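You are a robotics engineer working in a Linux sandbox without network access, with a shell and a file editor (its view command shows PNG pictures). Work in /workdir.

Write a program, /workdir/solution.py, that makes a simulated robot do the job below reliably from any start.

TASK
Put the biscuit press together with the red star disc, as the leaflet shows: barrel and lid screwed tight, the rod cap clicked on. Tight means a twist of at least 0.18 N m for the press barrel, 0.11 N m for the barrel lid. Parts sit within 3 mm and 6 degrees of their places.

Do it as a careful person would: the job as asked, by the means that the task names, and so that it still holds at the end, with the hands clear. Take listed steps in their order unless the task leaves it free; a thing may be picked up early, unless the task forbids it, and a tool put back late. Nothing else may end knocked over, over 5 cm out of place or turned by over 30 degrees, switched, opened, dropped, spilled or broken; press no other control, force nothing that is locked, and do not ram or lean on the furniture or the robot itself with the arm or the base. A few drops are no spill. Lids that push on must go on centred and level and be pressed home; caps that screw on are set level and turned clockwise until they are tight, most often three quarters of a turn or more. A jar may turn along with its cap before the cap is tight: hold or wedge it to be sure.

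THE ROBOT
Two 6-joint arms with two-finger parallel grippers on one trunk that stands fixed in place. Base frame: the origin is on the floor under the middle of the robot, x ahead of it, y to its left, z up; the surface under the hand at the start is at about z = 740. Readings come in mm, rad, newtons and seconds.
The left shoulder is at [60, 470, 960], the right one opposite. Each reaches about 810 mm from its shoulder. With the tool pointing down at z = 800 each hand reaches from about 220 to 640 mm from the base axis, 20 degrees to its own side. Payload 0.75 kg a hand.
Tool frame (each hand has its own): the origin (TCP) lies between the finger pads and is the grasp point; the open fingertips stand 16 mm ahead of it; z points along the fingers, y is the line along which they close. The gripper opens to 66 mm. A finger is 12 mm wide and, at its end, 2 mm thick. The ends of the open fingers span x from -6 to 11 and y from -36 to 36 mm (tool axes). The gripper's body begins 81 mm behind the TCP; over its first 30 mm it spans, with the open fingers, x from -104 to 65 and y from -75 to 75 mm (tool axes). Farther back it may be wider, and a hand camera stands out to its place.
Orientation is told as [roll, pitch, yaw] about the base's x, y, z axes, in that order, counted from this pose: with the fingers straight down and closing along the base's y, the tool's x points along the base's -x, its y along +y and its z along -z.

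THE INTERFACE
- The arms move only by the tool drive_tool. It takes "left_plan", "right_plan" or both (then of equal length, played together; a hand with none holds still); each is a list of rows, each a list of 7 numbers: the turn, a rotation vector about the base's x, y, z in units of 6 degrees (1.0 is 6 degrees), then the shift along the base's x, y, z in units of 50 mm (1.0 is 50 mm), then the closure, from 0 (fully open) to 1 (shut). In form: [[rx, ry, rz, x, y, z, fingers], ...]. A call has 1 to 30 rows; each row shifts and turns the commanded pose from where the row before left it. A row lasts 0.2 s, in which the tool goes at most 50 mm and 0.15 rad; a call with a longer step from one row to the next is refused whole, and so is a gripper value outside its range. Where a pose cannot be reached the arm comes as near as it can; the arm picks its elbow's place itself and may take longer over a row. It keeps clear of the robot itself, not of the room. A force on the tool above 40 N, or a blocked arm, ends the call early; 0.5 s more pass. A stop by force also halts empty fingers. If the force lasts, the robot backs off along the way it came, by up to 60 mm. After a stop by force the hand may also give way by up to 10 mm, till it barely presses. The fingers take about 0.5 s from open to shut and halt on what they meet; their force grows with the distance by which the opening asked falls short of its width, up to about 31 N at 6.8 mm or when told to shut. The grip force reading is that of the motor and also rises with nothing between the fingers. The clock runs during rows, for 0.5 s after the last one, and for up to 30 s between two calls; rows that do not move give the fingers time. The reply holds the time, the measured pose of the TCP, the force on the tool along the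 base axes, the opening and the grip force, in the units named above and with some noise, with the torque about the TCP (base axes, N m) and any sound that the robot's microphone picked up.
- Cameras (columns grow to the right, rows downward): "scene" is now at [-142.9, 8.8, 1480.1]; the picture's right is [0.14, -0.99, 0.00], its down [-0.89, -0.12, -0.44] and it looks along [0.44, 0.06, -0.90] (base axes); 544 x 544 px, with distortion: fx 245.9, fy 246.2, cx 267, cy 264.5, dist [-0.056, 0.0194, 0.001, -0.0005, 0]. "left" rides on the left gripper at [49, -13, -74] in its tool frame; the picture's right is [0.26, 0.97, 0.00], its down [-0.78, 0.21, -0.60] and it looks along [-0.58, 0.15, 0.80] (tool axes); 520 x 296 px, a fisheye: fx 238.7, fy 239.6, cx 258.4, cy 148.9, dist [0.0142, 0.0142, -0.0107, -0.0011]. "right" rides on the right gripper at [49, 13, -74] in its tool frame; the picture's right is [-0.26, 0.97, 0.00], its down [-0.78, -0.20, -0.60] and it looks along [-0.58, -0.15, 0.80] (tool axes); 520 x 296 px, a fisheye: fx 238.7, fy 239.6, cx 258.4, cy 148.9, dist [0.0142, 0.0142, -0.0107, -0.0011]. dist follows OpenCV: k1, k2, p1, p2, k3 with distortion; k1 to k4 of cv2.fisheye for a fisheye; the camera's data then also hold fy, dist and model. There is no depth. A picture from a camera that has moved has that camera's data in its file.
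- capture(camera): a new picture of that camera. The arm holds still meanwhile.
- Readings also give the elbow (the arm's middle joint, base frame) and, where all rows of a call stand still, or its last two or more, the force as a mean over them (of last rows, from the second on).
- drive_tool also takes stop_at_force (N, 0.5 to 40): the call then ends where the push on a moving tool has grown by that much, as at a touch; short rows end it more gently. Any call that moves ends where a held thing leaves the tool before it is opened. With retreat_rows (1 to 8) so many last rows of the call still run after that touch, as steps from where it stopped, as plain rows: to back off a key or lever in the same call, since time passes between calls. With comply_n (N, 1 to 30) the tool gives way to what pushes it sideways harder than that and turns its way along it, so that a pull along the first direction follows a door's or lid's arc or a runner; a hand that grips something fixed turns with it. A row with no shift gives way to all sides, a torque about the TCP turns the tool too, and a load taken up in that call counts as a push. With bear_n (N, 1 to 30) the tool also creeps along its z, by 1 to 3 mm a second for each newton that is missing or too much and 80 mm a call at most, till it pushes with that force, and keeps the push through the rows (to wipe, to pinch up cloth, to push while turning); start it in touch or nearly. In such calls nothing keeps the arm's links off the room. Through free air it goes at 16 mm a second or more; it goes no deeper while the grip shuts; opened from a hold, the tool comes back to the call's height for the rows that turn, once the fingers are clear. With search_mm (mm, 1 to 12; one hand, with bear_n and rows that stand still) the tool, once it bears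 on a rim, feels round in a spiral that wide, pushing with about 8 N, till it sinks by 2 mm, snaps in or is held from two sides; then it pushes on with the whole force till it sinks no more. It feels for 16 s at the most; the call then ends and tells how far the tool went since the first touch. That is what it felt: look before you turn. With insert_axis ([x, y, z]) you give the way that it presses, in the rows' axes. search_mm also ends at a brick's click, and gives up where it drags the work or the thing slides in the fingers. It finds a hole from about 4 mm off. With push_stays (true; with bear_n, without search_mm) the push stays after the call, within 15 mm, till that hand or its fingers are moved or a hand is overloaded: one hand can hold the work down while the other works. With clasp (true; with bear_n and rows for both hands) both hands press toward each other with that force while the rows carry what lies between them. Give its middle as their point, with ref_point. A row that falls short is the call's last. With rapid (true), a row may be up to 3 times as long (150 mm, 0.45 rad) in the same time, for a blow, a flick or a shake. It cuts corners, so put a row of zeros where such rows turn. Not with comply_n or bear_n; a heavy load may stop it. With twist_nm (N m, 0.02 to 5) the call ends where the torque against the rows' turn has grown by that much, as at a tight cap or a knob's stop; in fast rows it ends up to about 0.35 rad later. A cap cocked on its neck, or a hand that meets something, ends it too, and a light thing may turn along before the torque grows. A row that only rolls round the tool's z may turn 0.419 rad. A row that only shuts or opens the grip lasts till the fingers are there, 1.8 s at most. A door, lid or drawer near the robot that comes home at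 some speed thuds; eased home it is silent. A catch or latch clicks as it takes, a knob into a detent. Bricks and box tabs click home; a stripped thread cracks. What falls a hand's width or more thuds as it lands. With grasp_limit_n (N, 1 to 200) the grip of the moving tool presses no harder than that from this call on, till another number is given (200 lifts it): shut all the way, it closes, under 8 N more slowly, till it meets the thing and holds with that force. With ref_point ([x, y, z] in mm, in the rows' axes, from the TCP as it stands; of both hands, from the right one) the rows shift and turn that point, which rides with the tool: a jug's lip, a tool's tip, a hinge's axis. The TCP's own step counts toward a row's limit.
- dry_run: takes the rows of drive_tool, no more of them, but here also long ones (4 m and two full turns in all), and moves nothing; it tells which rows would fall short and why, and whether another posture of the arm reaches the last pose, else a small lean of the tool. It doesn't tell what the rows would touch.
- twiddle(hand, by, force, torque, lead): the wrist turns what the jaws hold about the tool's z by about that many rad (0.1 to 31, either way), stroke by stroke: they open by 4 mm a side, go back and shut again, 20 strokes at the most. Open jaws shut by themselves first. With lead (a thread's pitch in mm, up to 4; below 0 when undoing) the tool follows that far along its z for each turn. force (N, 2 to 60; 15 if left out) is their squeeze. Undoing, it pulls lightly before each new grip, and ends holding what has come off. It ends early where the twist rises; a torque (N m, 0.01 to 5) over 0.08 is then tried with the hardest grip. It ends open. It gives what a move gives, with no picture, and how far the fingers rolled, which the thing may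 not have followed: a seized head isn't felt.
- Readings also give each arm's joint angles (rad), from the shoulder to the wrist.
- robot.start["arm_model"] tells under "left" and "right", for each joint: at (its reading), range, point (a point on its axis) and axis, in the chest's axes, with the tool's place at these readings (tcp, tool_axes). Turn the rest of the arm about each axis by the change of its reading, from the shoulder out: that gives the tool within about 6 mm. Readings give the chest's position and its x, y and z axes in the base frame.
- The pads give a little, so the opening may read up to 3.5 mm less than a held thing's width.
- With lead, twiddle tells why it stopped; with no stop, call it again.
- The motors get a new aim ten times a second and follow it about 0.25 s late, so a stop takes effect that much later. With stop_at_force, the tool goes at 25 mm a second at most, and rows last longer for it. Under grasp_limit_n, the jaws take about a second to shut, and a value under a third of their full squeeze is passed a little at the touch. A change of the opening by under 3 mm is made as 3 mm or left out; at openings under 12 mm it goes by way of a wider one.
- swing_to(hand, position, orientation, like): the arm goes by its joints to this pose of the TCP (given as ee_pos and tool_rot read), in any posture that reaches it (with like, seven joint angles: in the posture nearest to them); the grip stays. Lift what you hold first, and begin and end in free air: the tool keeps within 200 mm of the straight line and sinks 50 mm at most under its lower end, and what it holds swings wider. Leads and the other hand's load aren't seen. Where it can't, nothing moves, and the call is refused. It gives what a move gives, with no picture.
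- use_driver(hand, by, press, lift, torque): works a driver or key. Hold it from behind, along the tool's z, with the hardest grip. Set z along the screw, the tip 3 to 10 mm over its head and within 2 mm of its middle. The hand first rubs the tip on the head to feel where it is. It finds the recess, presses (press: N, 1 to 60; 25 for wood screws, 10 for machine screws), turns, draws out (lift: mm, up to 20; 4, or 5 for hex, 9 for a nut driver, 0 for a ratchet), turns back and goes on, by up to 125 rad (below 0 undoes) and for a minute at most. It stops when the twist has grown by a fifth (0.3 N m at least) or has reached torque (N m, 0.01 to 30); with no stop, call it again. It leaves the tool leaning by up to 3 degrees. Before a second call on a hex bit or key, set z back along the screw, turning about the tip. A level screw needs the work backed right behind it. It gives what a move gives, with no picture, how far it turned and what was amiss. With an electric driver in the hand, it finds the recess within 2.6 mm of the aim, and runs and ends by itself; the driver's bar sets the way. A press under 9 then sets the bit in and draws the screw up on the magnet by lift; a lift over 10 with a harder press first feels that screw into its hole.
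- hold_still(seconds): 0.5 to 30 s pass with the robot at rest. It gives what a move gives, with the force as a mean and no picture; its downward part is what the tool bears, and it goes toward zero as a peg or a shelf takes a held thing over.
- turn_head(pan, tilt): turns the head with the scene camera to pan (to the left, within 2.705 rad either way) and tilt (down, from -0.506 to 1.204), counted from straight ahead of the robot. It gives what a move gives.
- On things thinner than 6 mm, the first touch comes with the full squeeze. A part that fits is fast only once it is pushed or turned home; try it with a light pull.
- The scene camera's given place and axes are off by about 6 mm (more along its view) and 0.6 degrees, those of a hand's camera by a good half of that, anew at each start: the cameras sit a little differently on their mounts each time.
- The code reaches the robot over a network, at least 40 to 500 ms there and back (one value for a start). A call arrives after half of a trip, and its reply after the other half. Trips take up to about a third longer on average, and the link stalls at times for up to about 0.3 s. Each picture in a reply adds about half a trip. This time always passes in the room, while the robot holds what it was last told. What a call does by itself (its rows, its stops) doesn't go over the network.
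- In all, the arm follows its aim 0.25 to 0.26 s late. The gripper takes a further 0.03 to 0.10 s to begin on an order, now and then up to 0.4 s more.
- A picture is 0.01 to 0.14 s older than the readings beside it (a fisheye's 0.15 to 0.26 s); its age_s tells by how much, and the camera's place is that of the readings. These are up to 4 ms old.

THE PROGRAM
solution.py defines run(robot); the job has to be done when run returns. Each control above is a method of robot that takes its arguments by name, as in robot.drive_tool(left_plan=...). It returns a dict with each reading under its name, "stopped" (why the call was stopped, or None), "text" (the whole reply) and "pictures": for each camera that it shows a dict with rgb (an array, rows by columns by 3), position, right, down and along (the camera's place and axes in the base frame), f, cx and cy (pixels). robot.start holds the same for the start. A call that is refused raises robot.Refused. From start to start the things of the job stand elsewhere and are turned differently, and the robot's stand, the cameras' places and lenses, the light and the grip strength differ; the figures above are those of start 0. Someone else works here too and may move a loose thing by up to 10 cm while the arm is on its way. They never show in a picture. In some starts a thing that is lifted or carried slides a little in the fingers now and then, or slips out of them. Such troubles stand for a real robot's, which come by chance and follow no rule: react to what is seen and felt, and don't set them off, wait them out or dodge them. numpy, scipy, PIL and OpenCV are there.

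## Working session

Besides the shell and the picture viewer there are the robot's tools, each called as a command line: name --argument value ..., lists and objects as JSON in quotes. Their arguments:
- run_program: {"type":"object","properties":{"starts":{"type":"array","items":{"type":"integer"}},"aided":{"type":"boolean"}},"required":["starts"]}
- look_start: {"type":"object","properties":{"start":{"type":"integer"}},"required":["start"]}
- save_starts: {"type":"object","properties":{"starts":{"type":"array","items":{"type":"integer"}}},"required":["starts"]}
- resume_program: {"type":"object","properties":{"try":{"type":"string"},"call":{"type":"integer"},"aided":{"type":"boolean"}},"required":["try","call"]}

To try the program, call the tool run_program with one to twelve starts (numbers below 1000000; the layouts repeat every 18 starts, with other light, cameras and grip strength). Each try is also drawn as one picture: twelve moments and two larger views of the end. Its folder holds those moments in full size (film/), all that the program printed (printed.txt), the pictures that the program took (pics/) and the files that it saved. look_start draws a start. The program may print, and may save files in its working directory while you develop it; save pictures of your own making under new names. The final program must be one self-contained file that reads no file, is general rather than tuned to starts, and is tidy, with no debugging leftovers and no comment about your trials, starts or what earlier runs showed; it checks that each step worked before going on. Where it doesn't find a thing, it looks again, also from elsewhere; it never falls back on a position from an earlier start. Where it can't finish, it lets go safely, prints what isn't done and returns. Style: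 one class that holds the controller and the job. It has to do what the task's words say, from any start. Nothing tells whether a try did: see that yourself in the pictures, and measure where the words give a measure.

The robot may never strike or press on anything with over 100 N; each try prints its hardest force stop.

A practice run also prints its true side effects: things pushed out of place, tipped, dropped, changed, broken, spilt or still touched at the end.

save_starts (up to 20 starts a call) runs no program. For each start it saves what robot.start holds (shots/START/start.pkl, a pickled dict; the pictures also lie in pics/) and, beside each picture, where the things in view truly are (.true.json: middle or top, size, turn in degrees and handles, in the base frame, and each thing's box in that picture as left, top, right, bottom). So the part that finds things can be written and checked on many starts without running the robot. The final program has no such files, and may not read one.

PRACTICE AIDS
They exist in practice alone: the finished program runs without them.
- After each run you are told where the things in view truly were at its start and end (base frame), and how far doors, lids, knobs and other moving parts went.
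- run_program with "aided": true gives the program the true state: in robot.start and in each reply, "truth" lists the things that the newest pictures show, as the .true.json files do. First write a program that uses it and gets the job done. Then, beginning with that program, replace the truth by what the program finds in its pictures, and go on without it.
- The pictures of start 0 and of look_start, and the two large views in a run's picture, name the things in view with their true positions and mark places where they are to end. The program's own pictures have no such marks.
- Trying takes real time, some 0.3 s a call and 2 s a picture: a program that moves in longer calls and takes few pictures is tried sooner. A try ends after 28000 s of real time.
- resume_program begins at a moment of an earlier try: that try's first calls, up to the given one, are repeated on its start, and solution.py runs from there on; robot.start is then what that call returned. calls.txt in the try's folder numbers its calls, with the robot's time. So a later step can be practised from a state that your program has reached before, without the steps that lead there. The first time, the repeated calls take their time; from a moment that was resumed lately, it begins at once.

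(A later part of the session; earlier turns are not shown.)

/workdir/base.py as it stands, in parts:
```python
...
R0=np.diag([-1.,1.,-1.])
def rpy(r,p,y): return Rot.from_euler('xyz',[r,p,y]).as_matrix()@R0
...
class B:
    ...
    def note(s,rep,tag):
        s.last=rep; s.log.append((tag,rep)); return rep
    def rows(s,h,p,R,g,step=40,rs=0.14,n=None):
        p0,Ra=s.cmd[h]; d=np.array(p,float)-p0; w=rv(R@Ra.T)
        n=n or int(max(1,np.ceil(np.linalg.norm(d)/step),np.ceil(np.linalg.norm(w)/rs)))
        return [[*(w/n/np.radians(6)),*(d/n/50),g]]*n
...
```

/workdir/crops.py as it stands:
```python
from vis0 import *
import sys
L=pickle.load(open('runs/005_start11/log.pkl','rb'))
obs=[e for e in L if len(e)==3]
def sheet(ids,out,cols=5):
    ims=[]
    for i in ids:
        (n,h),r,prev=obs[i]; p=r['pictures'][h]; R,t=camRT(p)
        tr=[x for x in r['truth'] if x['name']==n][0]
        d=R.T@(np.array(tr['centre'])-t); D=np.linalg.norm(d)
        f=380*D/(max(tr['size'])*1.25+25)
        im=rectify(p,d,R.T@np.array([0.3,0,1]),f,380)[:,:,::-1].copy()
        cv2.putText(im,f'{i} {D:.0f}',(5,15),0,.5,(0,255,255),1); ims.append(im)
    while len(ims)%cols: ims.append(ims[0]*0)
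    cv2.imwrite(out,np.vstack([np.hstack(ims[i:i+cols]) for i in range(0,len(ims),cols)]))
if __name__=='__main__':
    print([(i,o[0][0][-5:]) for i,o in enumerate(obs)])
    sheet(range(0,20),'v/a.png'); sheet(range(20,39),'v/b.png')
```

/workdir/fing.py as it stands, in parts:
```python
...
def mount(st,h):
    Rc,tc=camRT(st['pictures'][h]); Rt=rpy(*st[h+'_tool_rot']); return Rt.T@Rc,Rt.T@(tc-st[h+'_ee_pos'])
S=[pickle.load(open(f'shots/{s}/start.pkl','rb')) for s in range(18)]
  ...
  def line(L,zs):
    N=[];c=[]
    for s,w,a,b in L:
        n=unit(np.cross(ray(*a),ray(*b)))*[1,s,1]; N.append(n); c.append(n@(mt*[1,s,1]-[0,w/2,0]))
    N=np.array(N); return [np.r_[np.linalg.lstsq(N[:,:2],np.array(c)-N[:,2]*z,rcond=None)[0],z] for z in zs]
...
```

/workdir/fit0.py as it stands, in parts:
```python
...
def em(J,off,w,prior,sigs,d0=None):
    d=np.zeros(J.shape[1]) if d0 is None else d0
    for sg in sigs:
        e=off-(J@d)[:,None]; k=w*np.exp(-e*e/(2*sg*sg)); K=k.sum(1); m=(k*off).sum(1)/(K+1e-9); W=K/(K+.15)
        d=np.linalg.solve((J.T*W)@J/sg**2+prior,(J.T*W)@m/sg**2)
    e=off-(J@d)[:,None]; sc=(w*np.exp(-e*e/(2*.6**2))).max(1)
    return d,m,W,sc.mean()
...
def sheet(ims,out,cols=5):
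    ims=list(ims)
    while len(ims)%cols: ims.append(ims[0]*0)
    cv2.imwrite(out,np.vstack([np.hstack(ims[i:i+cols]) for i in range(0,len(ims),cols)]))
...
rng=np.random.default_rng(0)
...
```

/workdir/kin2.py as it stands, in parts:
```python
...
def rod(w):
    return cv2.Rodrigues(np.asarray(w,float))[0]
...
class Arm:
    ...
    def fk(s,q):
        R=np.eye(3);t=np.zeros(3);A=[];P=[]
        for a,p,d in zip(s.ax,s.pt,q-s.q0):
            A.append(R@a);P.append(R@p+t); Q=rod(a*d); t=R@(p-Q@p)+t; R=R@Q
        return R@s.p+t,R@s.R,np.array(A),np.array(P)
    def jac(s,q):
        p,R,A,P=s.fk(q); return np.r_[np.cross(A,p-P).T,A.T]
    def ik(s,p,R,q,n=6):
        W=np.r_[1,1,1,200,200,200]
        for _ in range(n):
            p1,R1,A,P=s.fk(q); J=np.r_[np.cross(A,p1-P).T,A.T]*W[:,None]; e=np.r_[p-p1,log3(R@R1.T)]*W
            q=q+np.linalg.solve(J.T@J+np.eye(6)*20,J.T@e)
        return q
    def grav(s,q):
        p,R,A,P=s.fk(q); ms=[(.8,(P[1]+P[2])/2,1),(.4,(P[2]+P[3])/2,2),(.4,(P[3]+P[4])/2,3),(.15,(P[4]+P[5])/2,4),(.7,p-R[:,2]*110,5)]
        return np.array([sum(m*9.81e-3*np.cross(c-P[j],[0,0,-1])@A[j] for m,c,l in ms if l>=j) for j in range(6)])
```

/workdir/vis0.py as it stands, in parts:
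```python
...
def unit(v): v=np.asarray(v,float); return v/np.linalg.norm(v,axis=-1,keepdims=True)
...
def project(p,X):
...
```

```bash
cd /workdir; cat > fing2.py <<'E'
from fing import *
from kin2 import rod
MR={'left':np.array([[0.2558,0.9667,0],[-0.7758,0.2052,-0.5967],[-0.5768,0.1527,0.8025]]).T,'right':np.array([[-0.2558,0.9667,0],[-0.7758,-0.2052,-0.5967],[-0.5768,-0.1527,0.8025]]).T}
MT={'left':np.array([48.56,-12.85,-74.]),'right':np.array([48.56,12.85,-74.])}
pics=[(s,h,S[s]['pictures'][h],S[s][h+'_width']) for s in range(18) for h in('left','right')]+[(11,'right',obs[i][1]['pictures']['right'],obs[i][2]['right_width']) for i in(39,40,41,42)]
keys=sorted({(s,h) for s,h,_,_ in pics})
Vt=np.array([[9.3,2,17.5],[2,0,15],[-19,5,-42],[19,18,-25],[9.3,0,17.5]])  # A outer, B, C, D, A inner
segs=[(1,2,22,0),(0,3,16,0),(4,1,5,-1)]
def model(Vt,w,h):
    X=[];T=[];B=[];N=[]
    for s in(1,-1):
        for a,b,n,_ in segs:
            for f in (np.arange(n)+1)/(n+1):
                X.append((Vt[a]*(1-f)+Vt[b]*f+[0,w/2,0])*[1,s,1]); T.append(unit(Vt[b]-Vt[a])*[1,s,1]); bb=np.zeros(5);bb[a]=1-f;bb[b]=f; B.append(np.kron(bb,[1,s,1])); N.append(s*(1 if a==0 else -1))
    return np.array(X),np.array(T),np.array(B),np.array(N)
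def meas(p,w,h,x,Vt,L):
    X,T,B,N=model(Vt,w,h); R=rod(x[3:])@MR[h]; t=MT[h]+x[:3]
    Xc=(X-t)@R; u=project(p,Xc); tg=unit(project(p,(X+.1*T-t)@R)-u); n=np.c_[-tg[:,1],tg[:,0]]*N[:,None]*-1
    if 'lin' not in p: p['lin']=cv2.GaussianBlur((p['rgb'].astype(np.float32)/255).mean(2)**GAM,(0,0),.7)
    s=np.arange(-L-1,L+1.01,.25); m=(u[:,None]+n[:,None]*s[None,:,None]).astype(np.float32); prof=cv2.remap(p['lin'],m[...,0],m[...,1],cv2.INTER_CUBIC,borderMode=cv2.BORDER_REPLICATE)
    g=prof[:,4:]-prof[:,:-4]; s=s[2:-2]; pk=(g[:,1:-1]>g[:,:-2])&(g[:,1:-1]>=g[:,2:])&(g[:,1:-1]>0)
    off=s[1:-1]+.125*(g[:,:-2]-g[:,2:])/np.minimum(g[:,:-2]+g[:,2:]-2*g[:,1:-1],-1e-9)*pk
    dark=np.minimum.accumulate(prof,1)[:,3:-3]<.25**GAM
    wt=pk*dark*g[:,1:-1]**2/(g[:,1:-1]**2+.03**2)
    D=np.stack([((project(p,(X+e*.05-t)@R)-project(p,(X-e*.05-t)@R))*n).sum(1)/.1 for e in np.eye(3)],1)
    return np.c_[-D,-np.cross(X-t,D)],np.tile(D,5)*B,off,wt,u,n
import sys
GAM=float(sys.argv[1]) if len(sys.argv)>1 else 2.2
x={k:np.zeros(6) for k in keys}; sd=np.r_[[3]*3,[.006]*3]
def init():
  for s,h,p,w in pics[:36]:
    J,_,off,wt,u,n=meas(p,w,h,np.zeros(6),Vt,30)
    Z=rng.normal(size=(6000,3))*4; pred=Z@J[:,:3].T; sm=cv2.GaussianBlur(wt.astype(np.float32),(0,0),sigmaX=6,sigmaY=.01)
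    idx=np.clip(np.round((pred+30.25)*4).astype(int),0,wt.shape[1]-1); x[s,h][:3]=Z[sm[np.arange(len(J)),idx].sum(1).argmax()]
init()
for L in (8,6,4,3,3,2,2,2):
    n=6*len(keys)+15; H=np.diag(np.r_[np.tile(1/sd**2,len(keys)),[.05]*15]); g=-np.r_[np.concatenate([x[k]/sd**2 for k in keys]),[0]*15]; scs=[]
    for s,h,p,w in pics:
        J,Jv,off,wt,u,nn=meas(p,w,h,x[s,h],Vt,L); d,m,W,sc=em(J,off,wt,np.diag(1/sd**2),np.geomspace(L/2,max(.6,L/4),5)); scs.append(sc)
        F=np.zeros((len(J),n)); j=6*keys.index((s,h)); F[:,j:j+6]=J; F[:,-15:]=Jv; H+=(F.T*W)@F; g+=(F.T*W)@m
    # pin the sliding freedom along each edge
    for i,ax in ((0,2),(1,2),(2,2),(3,2),(4,2),(4,1)): H[n-15+3*i+ax,n-15+3*i+ax]+=1e3
    d=np.linalg.solve(H,g); Vt=Vt+d[-15:].reshape(5,3)
    for j,k in enumerate(keys): x[k]=x[k]+d[6*j:6*j+6]
np.set_printoptions(precision=2)
print(Vt,np.round(scs,2)); A=np.array([x[k] for k in keys]); print(A[:,:3].mean(0),A[:,:3].std(0),np.degrees(A[:,3:]).std(0)); print(x[11,'left'],x[11,'right'],x[0,'left'],x[0,'right'])
ims=[]
for i in (0,3,22,38):
    s,h,p,w=pics[i]; J,Jv,off,wt,u,nn=meas(p,w,h,x[s,h],Vt,2); im=cv2.resize((255*(p['rgb'][:,:,::-1]/255.)**.6).astype(np.uint8),None,fx=3,fy=3,interpolation=cv2.INTER_CUBIC)
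    for q,e in zip(u,nn): cv2.line(im,tuple((q*3+1).round().astype(int)),tuple(((q+e*2)*3+1).round().astype(int)),(255,0,255),1)
    ims.append(im[150:700,300:1260])
sheet(ims,'v/a.png',2)
E
OMP_NUM_THREADS=1 python3 fing2.py 1;OMP_NUM_THREADS=1 python3 fing2.py 2.2
```

```text
[[  8.14   1.93  17.5 ]
 [ -1.17   0.15  15.  ]
 [-21.67   5.79 -42.  ]
 [ 16.81  19.76 -25.  ]
 [ 31.31   0.04  17.49]] [0.86 0.85 0.81 0.81 0.84 0.8  0.84 0.83 0.83 0.86 0.78 0.83 0.85 0.8  0.86 0.85 0.86 0.86 0.82 0.76 0.82 0.85 0.83 0.86 0.87 0.84 0.82 0.81 0.82 0.86 0.86 0.85 0.84 0.85 0.85 0.85 0.81 0.72 0.66
 0.74]
[-0.   -0.39  0.03] [2.82 2.49 3.09] [0.14 0.17 0.17]
[-8.58  0.86  7.92 -0.    0.    0.  ] [-3.45  0.05 -2.76 -0.    0.   -0.  ] [ 0.38 -0.1   1.69 -0.    0.    0.  ] [-1.2  -1.04 -0.01 -0.    0.    0.  ]
[[  8.36   1.84  17.5 ]
 [ -1.27  -0.05  15.01]
 [-21.79   5.69 -42.  ]
 [ 16.99  19.56 -25.  ]
 [ 28.72   0.03  17.49]] [0.87 0.83 0.69 0.76 0.8  0.76 0.8  0.77 0.81 0.82 0.62 0.78 0.78 0.7  0.84 0.7  0.82 0.81 0.8  0.73 0.61 0.78 0.74 0.84 0.84 0.81 0.73 0.75 0.74 0.79 0.79 0.83 0.81 0.82 0.81 0.81 0.75 0.64 0.59
 0.67]
[-0.02 -0.4   0.06] [2.84 2.51 3.14] [0.14 0.16 0.16]
[-8.57  0.86  7.98 -0.01  0.    0.  ] [-3.53  0.05 -2.62 -0.    0.   -0.  ] [ 0.43 -0.13  1.29 -0.    0.    0.  ] [-1.2  -1.12 -0.1  -0.    0.    0.  ]
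```

View /workdir/v/a.png

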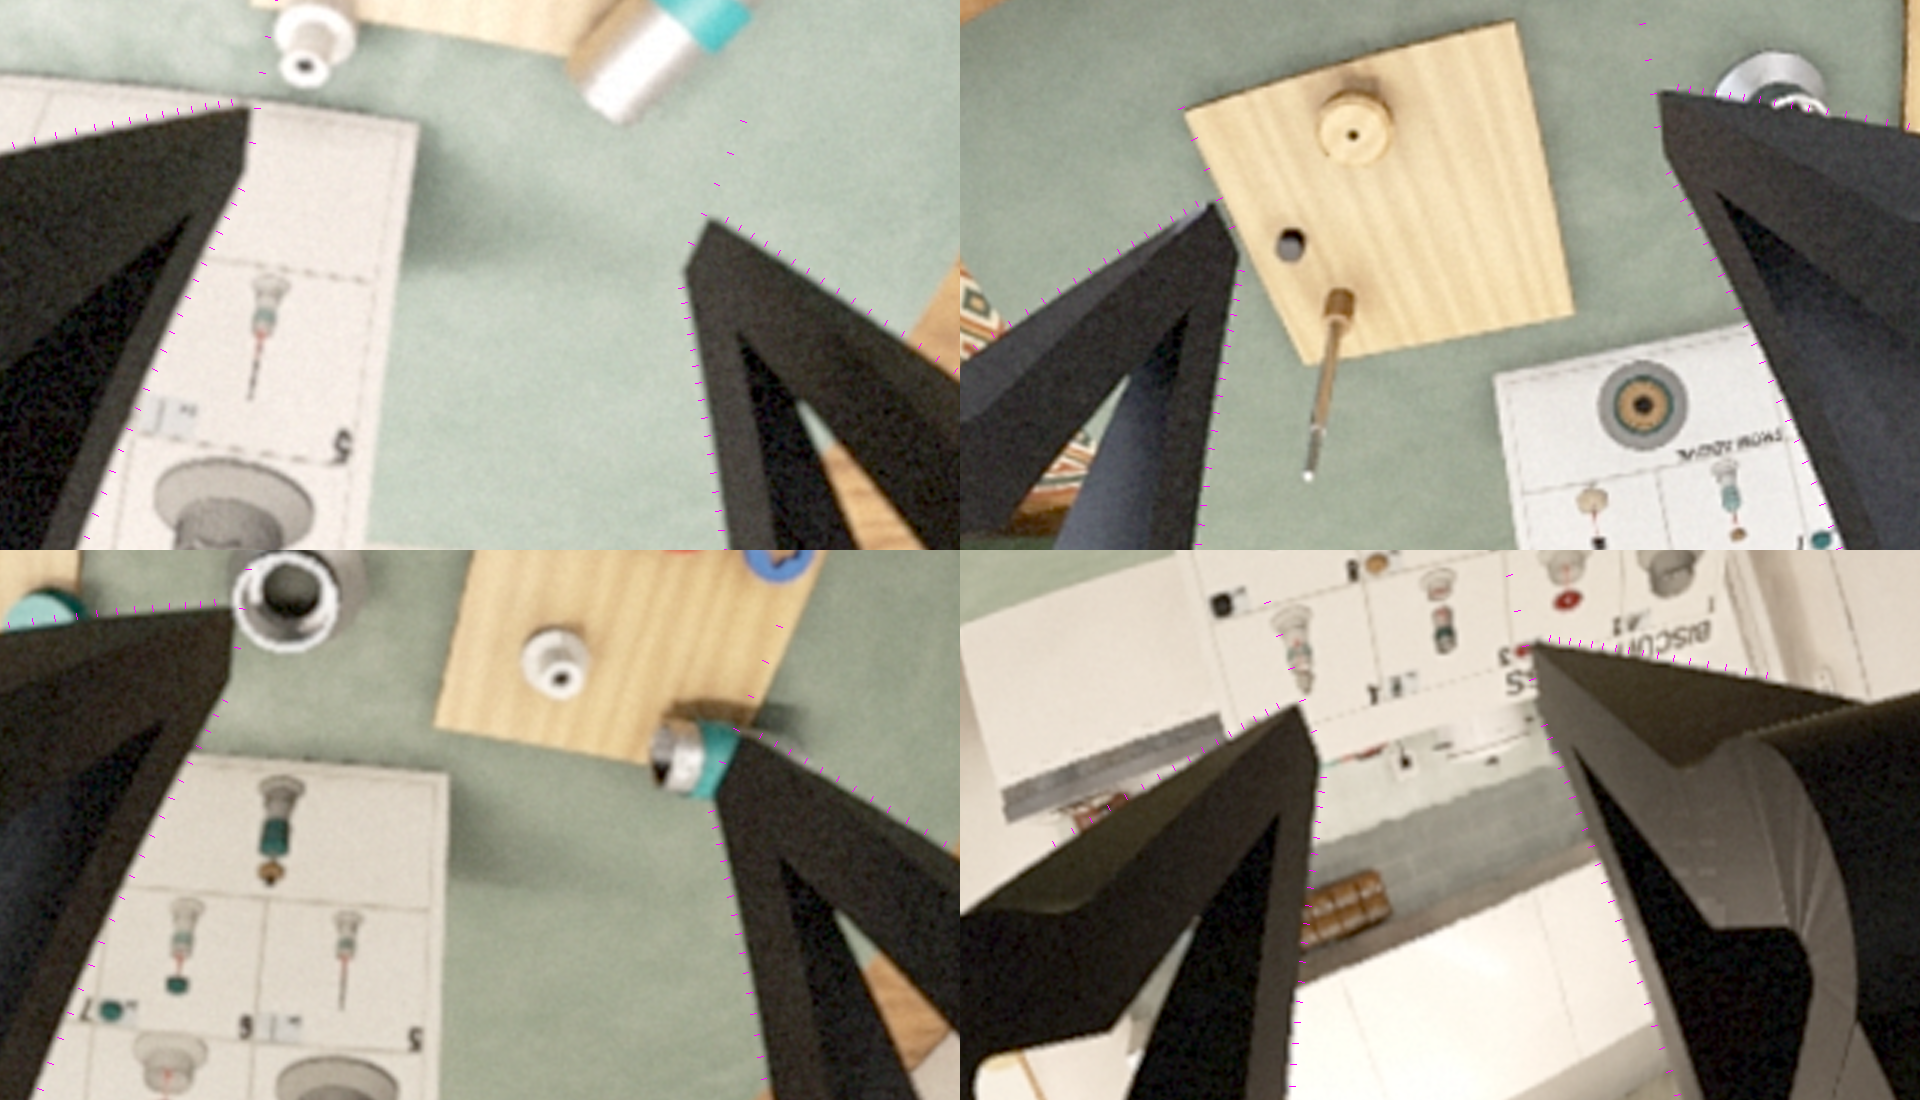

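```bash
cd /workdir; (cat base.py; sed 1d kin2.py) > solution.py; cat >> solution.py <<'E'
def run(robot):
    b=B(robot); out=[]
    arms={h:Arm(robot.start['arm_model'][h]) for h in('left','right')}
    def both(T,n=1,hold=0,tag=''):
        plan={}
        for h in T:
            p,R=T[h]; plan[h+'_plan']=[[float(x) for x in r] for r in b.rows(h,p,R,0.,n=n)+[[0]*7]*hold]; b.cmd[h]=(np.array(p,float),R)
        r=b.note(robot.drive_tool(**plan),tag); out.append((tag,dict(b.cmd),r))
    for P in ({'left':[300,300,960],'right':[280,-300,980]},{'left':[330,110,880],'right':[300,-90,880]}):
        both({h:(P[h],R0) for h in P},n=10,tag='go')
        q0={h:arms[h].ik(np.array(P[h],float),R0,np.delete(b.last[h+'_joint angles'],2)) for h in P}
        sg=np.array([1,1,-1,1,1,1.])
        def to(d,tag,n=1,hold=0): both({h:arms[h].fk(q0[h]+d*sg)[:2] for h in P},n,hold,tag)
        to(.04,'a',3)
        for k in range(3): to(.04,'hold',1)
        to(.04,'hold',1,20)
        for d in np.arange(.036,-.0401,-.004): to(d,'dn')
        for k in range(2): to(-.04,'hold',1)
        to(-.04,'hold',1,20)
        to(0,'b',1); to(0,'hold'); to(0,'hold',1,20)
    pickle.dump((robot.start['arm_model'],out),open('out.pkl','wb'))
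E
```

```text
(no output)
```

run_program --starts '[2,4,10]'

```text
start 2: the program ran to its end; ended at 91 s after 64 calls; force stops 0; side effects: none; picture: runs/006_start2/film.png
truly, at the start (base frame, mm): biscuit press foot ring middle [497.0, -42.0, 760.0], turned 72.0 degrees; red star disc middle [424.0, 192.0, 760.0], turned -88.0 degrees; piston middle [603.0, 272.0, 764.0], turned 69.0 degrees; plunger rod middle [562.0, -321.0, 827.0], turned -92.0 degrees; wooden palm grip middle [468.0, -296.0, 760.0], turned 175.0 degrees; press barrel middle [495.0, 269.0, 773.0], turned 71.0 degrees; barrel lid middle [586.0, -172.0, 758.0], turned -45.0 degrees; rod cap middle [481.0, -147.0, 752.0], turned -177.0 degrees; yellow round disc middle [427.0, 127.0, 760.0], turned -88.0 degrees; blue flower disc middle [422.0, 257.0, 760.0], turned -88.0 degrees; parts board middle [484.0, 194.0, 748.0], turned -88.0 degrees; parts board middle [509.0, -264.0, 759.0], turned -92.0 degrees
truly, at the end (base frame, mm): biscuit press foot ring middle [497.0, -42.0, 760.0], turned 72.0 degrees; red star disc middle [424.0, 192.0, 760.0], turned -88.0 degrees; piston middle [603.0, 272.0, 764.0], turned 69.0 degrees; plunger rod middle [562.0, -321.0, 827.0], turned -92.0 degrees; wooden palm grip middle [468.0, -296.0, 760.0], turned 175.0 degrees; press barrel middle [495.0, 269.0, 773.0], turned 71.0 degrees; barrel lid middle [586.0, -172.0, 758.0], turned -45.0 degrees; rod cap middle [481.0, -147.0, 752.0], turned -177.0 degrees; yellow round disc middle [427.0, 127.0, 760.0], turned -88.0 degrees; blue flower disc middle [422.0, 257.0, 760.0], turned -88.0 degrees; parts board middle [484.0, 194.0, 748.0], turned -88.0 degrees;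 parts board middle [509.0, -264.0, 759.0], turned -92.0 degrees; leaflet middle [756.0, -19.0, 873.0], turned -89.0 degrees

start 4: the program ran to its end; ended at 86 s after 64 calls; force stops 0; side effects: none; picture: runs/006_start4/film.png
truly, at the start (base frame, mm): biscuit press foot ring middle [422.0, 60.0, 760.0], turned -114.0 degrees; red star disc middle [390.0, 240.0, 760.0], turned -90.0 degrees; piston middle [559.0, 355.0, 764.0], turned 72.0 degrees; plunger rod middle [505.0, -255.0, 827.0], turned -90.0 degrees; wooden palm grip middle [356.0, -315.0, 757.0], turned -124.0 degrees; press barrel middle [534.0, 263.0, 773.0], turned -17.0 degrees; barrel lid middle [520.0, -60.0, 750.0], turned 45.0 degrees; rod cap middle [417.0, -304.0, 756.0], turned 32.0 degrees; parts board middle [450.0, -200.0, 759.0], turned -90.0 degrees; yellow round disc middle [390.0, 175.0, 760.0], turned -90.0 degrees; blue flower disc middle [390.0, 305.0, 760.0], turned -90.0 degrees; parts board middle [450.0, 240.0, 748.0], turned -90.0 degrees; leaflet middle [710.0, -78.0, 873.0], turned -93.0 degrees
truly, at the end (base frame, mm): biscuit press foot ring middle [422.0, 60.0, 760.0], turned -114.0 degrees; red star disc middle [390.0, 240.0, 760.0], turned -90.0 degrees; piston middle [559.0, 355.0, 764.0], turned 72.0 degrees; plunger rod middle [505.0, -255.0, 827.0], turned -90.0 degrees; wooden palm grip middle [356.0, -315.0, 757.0], turned -124.0 degrees; press barrel middle [534.0, 263.0, 773.0], turned -17.0 degrees; barrel lid middle [520.0, -60.0, 750.0], turned 45.0 degrees; rod cap middle [417.0, -304.0, 756.0], turned 32.0 degrees; yellow round disc middle [390.0, 175.0, 760.0], turned -90.0 degrees; parts board middle [450.0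, 240.0, 748.0], turned -90.0 degrees; parts board middle [450.0, -200.0, 759.0], turned -90.0 degrees; blue flower disc middle [390.0, 305.0, 760.0], turned -90.0 degrees; leaflet middle [710.0, -78.0, 873.0], turned -93.0 degrees

start 10: the program ran to its end; ended at 87 s after 64 calls; force stops 0; side effects: none; picture: runs/006_start10/film.png
truly, at the start (base frame, mm): biscuit press foot ring middle [514.0, 40.0, 760.0], turned -178.0 degrees; red star disc middle [398.0, 251.0, 760.0], turned -85.0 degrees; piston middle [576.0, 298.0, 764.0], turned 121.0 degrees; plunger rod middle [505.0, -255.0, 827.0], turned -90.0 degrees; wooden palm grip middle [570.0, -230.0, 757.0], turned 92.0 degrees; press barrel middle [557.0, 177.0, 774.0], turned 157.0 degrees; barrel lid middle [552.0, -132.0, 758.0], turned 100.0 degrees; rod cap middle [480.0, -194.0, 756.0], turned -164.0 degrees; parts board middle [450.0, -200.0, 759.0], turned -90.0 degrees; yellow round disc middle [404.0, 187.0, 760.0], turned -85.0 degrees; blue flower disc middle [393.0, 316.0, 760.0], turned -85.0 degrees; parts board middle [458.0, 256.0, 748.0], turned -85.0 degrees
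truly, at the end (base frame, mm): biscuit press foot ring middle [514.0, 40.0, 760.0], turned -178.0 degrees; red star disc middle [398.0, 251.0, 760.0], turned -85.0 degrees; piston middle [576.0, 298.0, 764.0], turned 121.0 degrees; plunger rod middle [505.0, -255.0, 827.0], turned -90.0 degrees; wooden palm grip middle [570.0, -230.0, 757.0], turned 92.0 degrees; press barrel middle [557.0, 177.0, 774.0], turned 157.0 degrees; barrel lid middle [552.0, -132.0, 758.0], turned 100.0 degrees; rod cap middle [480.0, -194.0, 756.0], turned -164.0 degrees; yellow round disc middle [404.0, 187.0, 760.0], turned -85.0 degrees; parts board middle [450.0, -200.0, 759.0], turned -90.0 degrees; parts board middle [458.0, 256.0, 748.0], turned -85.0 degrees; blue flower disc middle [393.0, 316.0, 760.0], turned -85.0 degrees; leaflet middle [710.0, 20.0, 873.0], turned -90.0 degrees
```

```bash
cd /workdir; cat > fr.py <<'E'
from kin2 import *
import sys
np.set_printoptions(precision=1)
def load(run):
    am,out=pickle.load(open(f'runs/{run}/out.pkl','rb')); D={}
    for h in('left','right'):
        a=Arm(am[h]); rows=[]
        for tag,cmd,r in out:
            q=np.delete(r[h+'_joint angles'],2); qm=a.ik(np.array(r[h+'_ee_pos']),rpy(*r[h+'_tool_rot']),q); qc=a.ik(*cmd[h],qm)
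            tau=a.jac(qm).T@np.r_[np.array(r[h+'_ft_force'])/1000,r[h+'_ft_torque']]
            rows.append((tag,r['time'],qc,qm,q,tau,a.grav(qm)))
        D[h]=rows
    return D
if __name__=='__main__':
    D=load('006_start2')['right'][32:]; q0=D[0][2]
    for tag,t,qc,qm,q,tau,g in D: print(tag,t,'%.0f'%((qc-q0)[0]*1e3),'e',(qc-qm)*1e3,'enc',(q-qm)*1e3,'tau',tau*10)
    for run in('006_start2','006_start4','006_start10'):
      for h,D in load(run).items():
        for o in(0,32):
            d=D[o:o+32]; e=[(x[2]-x[3])*1e3 for x in d]
            print(run[4:],h[0],'g',d[0][6][1:3],'up',e[1],e[5],'dn',np.mean(e[22:26],0),e[28])
E
python3 fr.py
```

```text
go 48.6 0 e [ -0.6  22.8 -27.6   1.8   2.3   0.6] enc [ 1.   0.8 -1.6 -1.1  0.1 -0.6] tau [-3.5 10.  16.6 -1.1  7.5  0.5]
a 50.0 40 e [ -0.4  25.5 -30.9   5.2  16.    0.5] enc [-0.7  0.5  0.  -0.6 -0.1 -0.8] tau [ 1.8  3.5 16.4  0.2  9.6 -0.1]
hold 51.0 40 e [ -0.8  21.8 -25.3   4.4  11.3   0.3] enc [ 0.8 -0.1  1.7 -1.4 -1.8 -0.9] tau [ 0.3  1.9 10.6  0.1  6.  -0. ]
hold 52.0 40 e [ -0.6  22.7 -25.9   3.3  12.8   0.9] enc [ 1.   0.7  0.1 -2.5 -0.3 -0.3] tau [-1.6  0.3 12.1 -1.   8.  -0.1]
hold 52.9 40 e [ -1.6  22.2 -24.7   5.7  12.3  -1.1] enc [ 0.   0.2  1.2 -0.1 -0.9 -2.3] tau [-3.6 -1.3  7.6 -1.6  5.5 -0. ]
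hold 57.9 40 e [ -1.7  19.8 -20.    5.8   9.9  -1.3] enc [-0.1 -0.2  2.  -0.1 -1.2 -2.5] tau [-2.   3.3  8.2 -0.9  4.1  0.3]
dn 58.8 36 e [ -4.5  15.3 -15.8   1.8   6.3  -4.1] enc [-0.9 -0.7  0.1 -0.  -0.9 -1.3] tau [-2.2 -5.1  3.5 -0.8  4.1  0.1]
dn 59.8 32 e [ -4.8  12.5 -13.1   0.3   2.4  -7.4] enc [-0.2  0.5 -1.2  0.5  1.3 -0.6] tau [-1.3  3.1  7.4 -0.6  3.3 -0. ]
dn 60.7 28 e [ -5.7   7.8  -8.5   2.5   2.8 -10.9] enc [-1.1 -0.1 -0.6  1.6  0.6 -1.1] tau [-0.8 -2.  -5.3 -0.  -2.5  0.2]
dn 61.8 24 e [-5.7  3.5 -6.   2.1  1.1 -6.4] enc [-0.1 -0.5 -0.1  0.3 -1.   0.4] tau [-2.8 -1.6 -6.4 -0.6 -3.2  0. ]
dn 62.7 20 e [-4.6 -0.4 -3.6  3.2 -1.3 -4.3] enc [ 1.1 -0.4  0.4 -0.6 -1.4  0.4] tau [ -1.4  -4.8 -10.3  -0.4  -4.5   0.1]
dn 63.7 16 e [-4.  -4.7 -6.5  0.2  2.4 -6.1] enc [ 0.6 -0.7  0.4 -0.7 -1.7 -0.3] tau [ -0.6  -2.6 -10.5   0.   -5.9   0.1]
dn 64.6 12 e [-3.2 -8.6 -4.9 -3.7  0.6 -5.3] enc [ 0.4 -0.6  1.1 -0.5 -1.5 -0.5] tau [  1.4  -0.7 -10.6   1.1  -6.7   0.3]
dn 65.6 8 e [ -4.9 -11.8  -4.7   1.4  -0.2  -3.9] enc [ 0.7  0.2  1.2 -0.4 -2.3 -0.1] tau [  0.2  -4.4 -14.    0.6  -7.7   0.2]
dn 66.5 4 e [ -3.3 -15.7  -1.3  -2.4  -3.8  -2.4] enc [-0.7  0.3  0.7 -0.3 -1.9 -1.6] tau [ 1.6  2.6 -6.6  0.8 -5.7  0.2]
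dn 67.5 -0 e [ -2.8 -18.8  -5.5  -3.8   3.3  -3. ] enc [ 0.8 -0.8 -0.5 -1.6 -0.8 -0.2] tau [ 1.1  0.8 -8.3  0.7 -6.2  0.2]
dn 68.5 -4 e [ -3.5 -22.5  -4.7  -4.    0.7  -5.4] enc [ 0.1 -0.4  1.2 -0.9 -1.4 -0.6] tau [ -1.7   5.2 -13.2  -0.5 -11.1   0.3]
dn 69.5 -8 e [ -6.  -20.5  -6.7   2.7   0.3  -5.8] enc [-0.4  0.6 -1.7 -0.1  1.2  0. ] tau [ -0.9  -1.  -12.7   0.1  -8.1   0.2]
dn 70.5 -12 e [ -3.1 -22.3  -5.4   0.2   2.6  -3.5] enc [-0.4  0.7 -0.5  1.4  0.5 -0.7] tau [ -2.1  -4.4 -12.9  -0.9  -6.8   0.2]
dn 71.4 -16 e [ -1.6 -21.8  -5.3   1.    0.7  -4.2] enc [ 0.1  0.2 -1.4 -0.9  0.6  0.6] tau [ -1.9   5.1 -10.4  -0.7  -9.2   0.1]
dn 72.3 -20 e [ -4.1 -25.7  -0.8   2.5  -4.3  -9.3] enc [-0.4  0.3  1.2  0.7 -2.4 -0.5] tau [ -4.7   1.6 -11.2  -2.   -8.2   0.1]
dn 73.3 -24 e [ -1.9 -24.3  -2.   -2.2  -1.5   2.2] enc [-1.3 -1.3  0.9 -0.1 -0.6  1. ] tau [ -0.1  -2.  -15.   -0.8  -9.   -0.4]
dn 74.2 -28 e [ -5.5 -22.5  -5.9   4.4   0.6  -4.4] enc [-0.9 -0.5  0.   0.5 -1.5  0.4] tau [  0.9  -2.2 -14.3   0.4  -8.4  -0.1]
dn 75.3 -32 e [ -2.7 -18.4 -10.6  -0.3   5.4   0.7] enc [ 0.9  0.7 -1.7 -0.1  0.3  2.4] tau [  0.2  -3.9 -17.5  -0.3 -10.1   0.2]
dn 76.3 -36 e [ -3.5 -21.7  -7.   -3.4   1.7  -2.6] enc [ 1.1  1.3 -0.  -1.2  0.6 -0.8] tau [  4.3   1.8 -11.4   1.7  -8.6   0.2]
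dn 77.2 -40 e [ -6.4 -21.1  -6.    3.1   0.3  -5.3] enc [ 0.3 -0.1  0.9  0.3 -0.8  0.5] tau [  3.9   0.2 -12.    1.8  -8.    0.4]
hold 78.1 -40 e [ -6.  -21.   -6.1   3.1   0.4  -5. ] enc [ 0.6 -1.   0.8  0.3 -0.7  0.8] tau [  6.   -1.9 -12.    2.3  -6.9   0.2]
hold 79.1 -40 e [ -5.8 -20.4  -6.8   3.1   0.4  -4.8] enc [ 0.8 -0.3  0.1  0.3 -0.7  1. ] tau [-2.3  2.4 -8.8 -1.  -6.8 -0.2]
hold 84.1 -40 e [ -5.5 -17.4 -10.7   2.8   3.4  -6.4] enc [-0.9  0.7 -0.7 -0.   1.3 -0.6] tau [ -1.3   0.9 -10.5  -0.4  -7.6  -0.1]
b 85.0 -0 e [  2.2  23.6 -31.6   5.5  17.    1.8] enc [-0.2  1.7 -0.7  1.6  0.9 -0.4] tau [-0.1  4.1 11.  -0.7  5.3 -0.4]
hold 86.0 -0 e [  1.8  22.4 -29.2   3.6  14.8   2.2] enc [-0.6  0.4 -0.2 -0.3  0.6  0. ] tau [-0.5  2.5 11.  -0.5  6.2 -0.3]
hold 91.0 -0 e [  0.7  21.6 -25.7   4.3  14.8   0.9] enc [ 0.4  1.6  0.2  0.4  0.7 -1.3] tau [ 1.9  0.8  7.1  0.3  4.2 -0.4]
start2 l g [3.9 3.6] up [ 6.3 23.5 -9.9 -0.7 -5.8  9.2] [ 5.  20.6 -4.1 -1.5 -8.2 10.1] dn [  6.   -6.2  10.2 -14.7 -14.8  11.5] [  4.3  -0.9   6.  -10.4 -10.4  13.4]
start2 l g [7.  3.5] up [  3.9  18.7 -25.3   0.4  12.4   2.6] [  2.5  17.8 -21.9  -1.5  12.4   2.9] dn [ -1.1 -20.1  -4.4  -8.5  -0.6   1. ] [ -0.6 -19.1  -5.   -6.8  -3.    3.1]
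start2 r g [3.6 3.7] up [  4.8  28.2 -16.    1.8   2.7   2.6] [ 1.9 22.  -8.7 -0.9 -1.5  1.3] dn [  0.5  -6.6   9.3  -8.8 -12.4   2.2] [ 5.1 -4.2  4.1 -8.8 -9.3  6.6]
start2 r g [7.  3.5] up [ -0.4  25.5 -30.9   5.2  16.    0.5] [ -1.7  19.8 -20.    5.8   9.9  -1.3] dn [ -4.5 -20.9  -7.4   0.9   2.   -2.9] [ -5.5 -17.4 -10.7   2.8   3.4  -6.4]
start4 l g [3.9 3.6] up [  5.1  27.2 -13.8  -3.5   2.8   7. ] [ 2.1 25.5 -9.1 -3.1  2.   4.7] dn [  3.9  -0.5   5.  -10.6 -10.3   9.4] [ 2.2  1.1  1.  -4.9 -7.1  8.1]
start4 l g [7.  3.5] up [  3.1  24.3 -29.3   3.6  18.8   2.5] [  1.9  19.8 -20.2   3.2  11.6   3.3] dn [ -2.6 -18.2  -5.1  -4.2   2.3  -0.4] [ -4.3 -17.   -4.5  -0.3   1.5  -3.5]
start4 r g [3.6 3.7] up [ 6.4 21.6 -3.3  5.4 -7.7 10. ] [  4.   17.4   3.1   0.8 -10.1   3.7] dn [  2.   -3.8  13.5  -7.5 -16.9   2.4] [ 0.8  1.   5.9 -3.3 -9.1  1.7]
start4 r g [7.  3.5] up [  0.9  18.  -18.3  13.9   5.2  -5. ] [ -1.7  14.7 -13.1  13.2   4.2  -8.4] dn [ -5.1 -19.6  -4.4   3.1   1.1  -5.6] [ -3.3 -16.2  -5.5   1.7  -3.5  -5.5]
start10 l g [4.  3.6] up [ 5.4 21.5 -7.2 -2.2 -6.8 10.7] [ 4.9 18.1 -1.7 -3.9 -7.5  9.6] dn [  4.8  -8.8   9.9 -13.2 -17.8   9.4] [  7.5  -8.2   9.  -14.1 -19.3  11. ]
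start10 l g [7.  3.5] up [  3.3  21.2 -26.1   2.5  13.2   3.1] [  1.7  18.8 -21.6   2.6  11.1   3.5] dn [ -0.8 -21.9  -7.5  -7.    4.7   2.2] [ -1.  -19.7  -4.8  -5.   -1.4   1.9]
start10 r g [3.6 3.7] up [ 2.8 19.7 -9.2  1.  -2.8  3.8] [ 1.  17.9 -2.5  0.7 -4.8  1.9] dn [  3.8  -5.8  14.6  -9.5 -15.4   5.4] [  6.8  -4.4  11.5 -11.5 -14.9   8.3]
start10 r g [7.  3.5] up [  0.1  20.5 -26.7   5.4  12.5  -2.1] [ -2.   17.5 -21.3   4.2  11.9  -4.8] dn [ -0.9 -15.9  -8.9  -1.4   4.2  -0.2] [  0.1 -12.7 -10.8  -2.7   4.2  -1. ]
```

```bash
cd /workdir; cat > edgeprof.py <<'E'
import sys; sys.argv=['x','1']
src=open('fing2.py').read().split("np.set_printoptions(precision=2)\nprint(Vt")[0]
exec(src)
np.set_printoptions(precision=0,linewidth=200)
for i in (0,1,2,3,8,9,12,15,22,23):
    s,h,p,w=pics[i]; J,Jv,off,wt,u,n=meas(p,w,h,x[s,h],Vt,2)
    ss=np.arange(-4,4.01,.5); m=(u[:,None]+n[:,None]*ss[None,:,None]).astype(np.float32)
    prof=cv2.remap(p['rgb'][...,1].astype(np.float32),m[...,0],m[...,1],cv2.INTER_CUBIC)
    k=np.r_[0:22,43:65]; k=k[(prof[k,-1]>120)&(prof[k,0]<70)]
    flat=p['rgb'][...,1].astype(float); nz=np.median(np.abs(flat-cv2.medianBlur(p['rgb'][...,1],5)))
    print(s,h[0],len(k),np.median(prof[k],0),'noise',nz)
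E
OMP_NUM_THREADS=1 python3 edgeprof.py; python3 -c "
import cv2,numpy as np
ims=[]
for s in range(18):
    im=cv2.imread(f'shots/{s}/pics/000_scene.png'); ims.append(im[130:350,110:430])
cv2.imwrite('v/a.png',cv2.resize(np.vstack([np.hstack(ims[i:i+4]) for i in range(0,16,4)]),None,fx=1.45,fy=1.45,interpolation=cv2.INTER_CUBIC))"
```

```text
0 l 44 [ 26.  26.  25.  24.  25.  35.  54.  82. 116. 148. 178. 196. 204. 209. 208. 206. 205.] noise 2.0
0 r 40 [ 18.  18.  18.  15.  14.  19.  35.  67. 102. 136. 161. 175. 181. 181. 179. 178. 178.] noise 1.0
1 l 17 [ 15.  15.  14.  13.  11.  13.  24.  58. 113. 160. 189. 199. 200. 197. 195. 194. 194.] noise 1.0
1 r 39 [ 20.  20.  20.  18.  15.  15.  24.  47.  82. 119. 143. 147. 145. 143. 140. 141. 141.] noise 2.0
4 l 42 [ 15.  14.  13.  12.  10.  17.  34.  66. 114. 157. 191. 202. 201. 198. 195. 191. 192.] noise 1.0
4 r 43 [ 10.   9.   9.   7.   5.   9.  24.  57.  98. 136. 161. 173. 170. 166. 165. 166. 165.] noise 1.0
6 l 37 [ 20.  20.  20.  19.  18.  20.  34.  55.  83. 109. 130. 137. 140. 140. 137. 137. 137.] noise 1.0
7 r 29 [  7.   8.   7.   5.   3.   3.  14.  39.  73. 110. 135. 145. 148. 147. 145. 144. 144.] noise 1.0
11 l 40 [ 12.  11.  10.   9.   9.  15.  31.  61.  97. 126. 149. 159. 164. 163. 162. 162. 163.] noise 1.0
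11 r 41 [ 16.  16.  16.  14.  12.  16.  35.  65. 102. 134. 163. 172. 173. 173. 171. 171. 171.] noise 1.0
```

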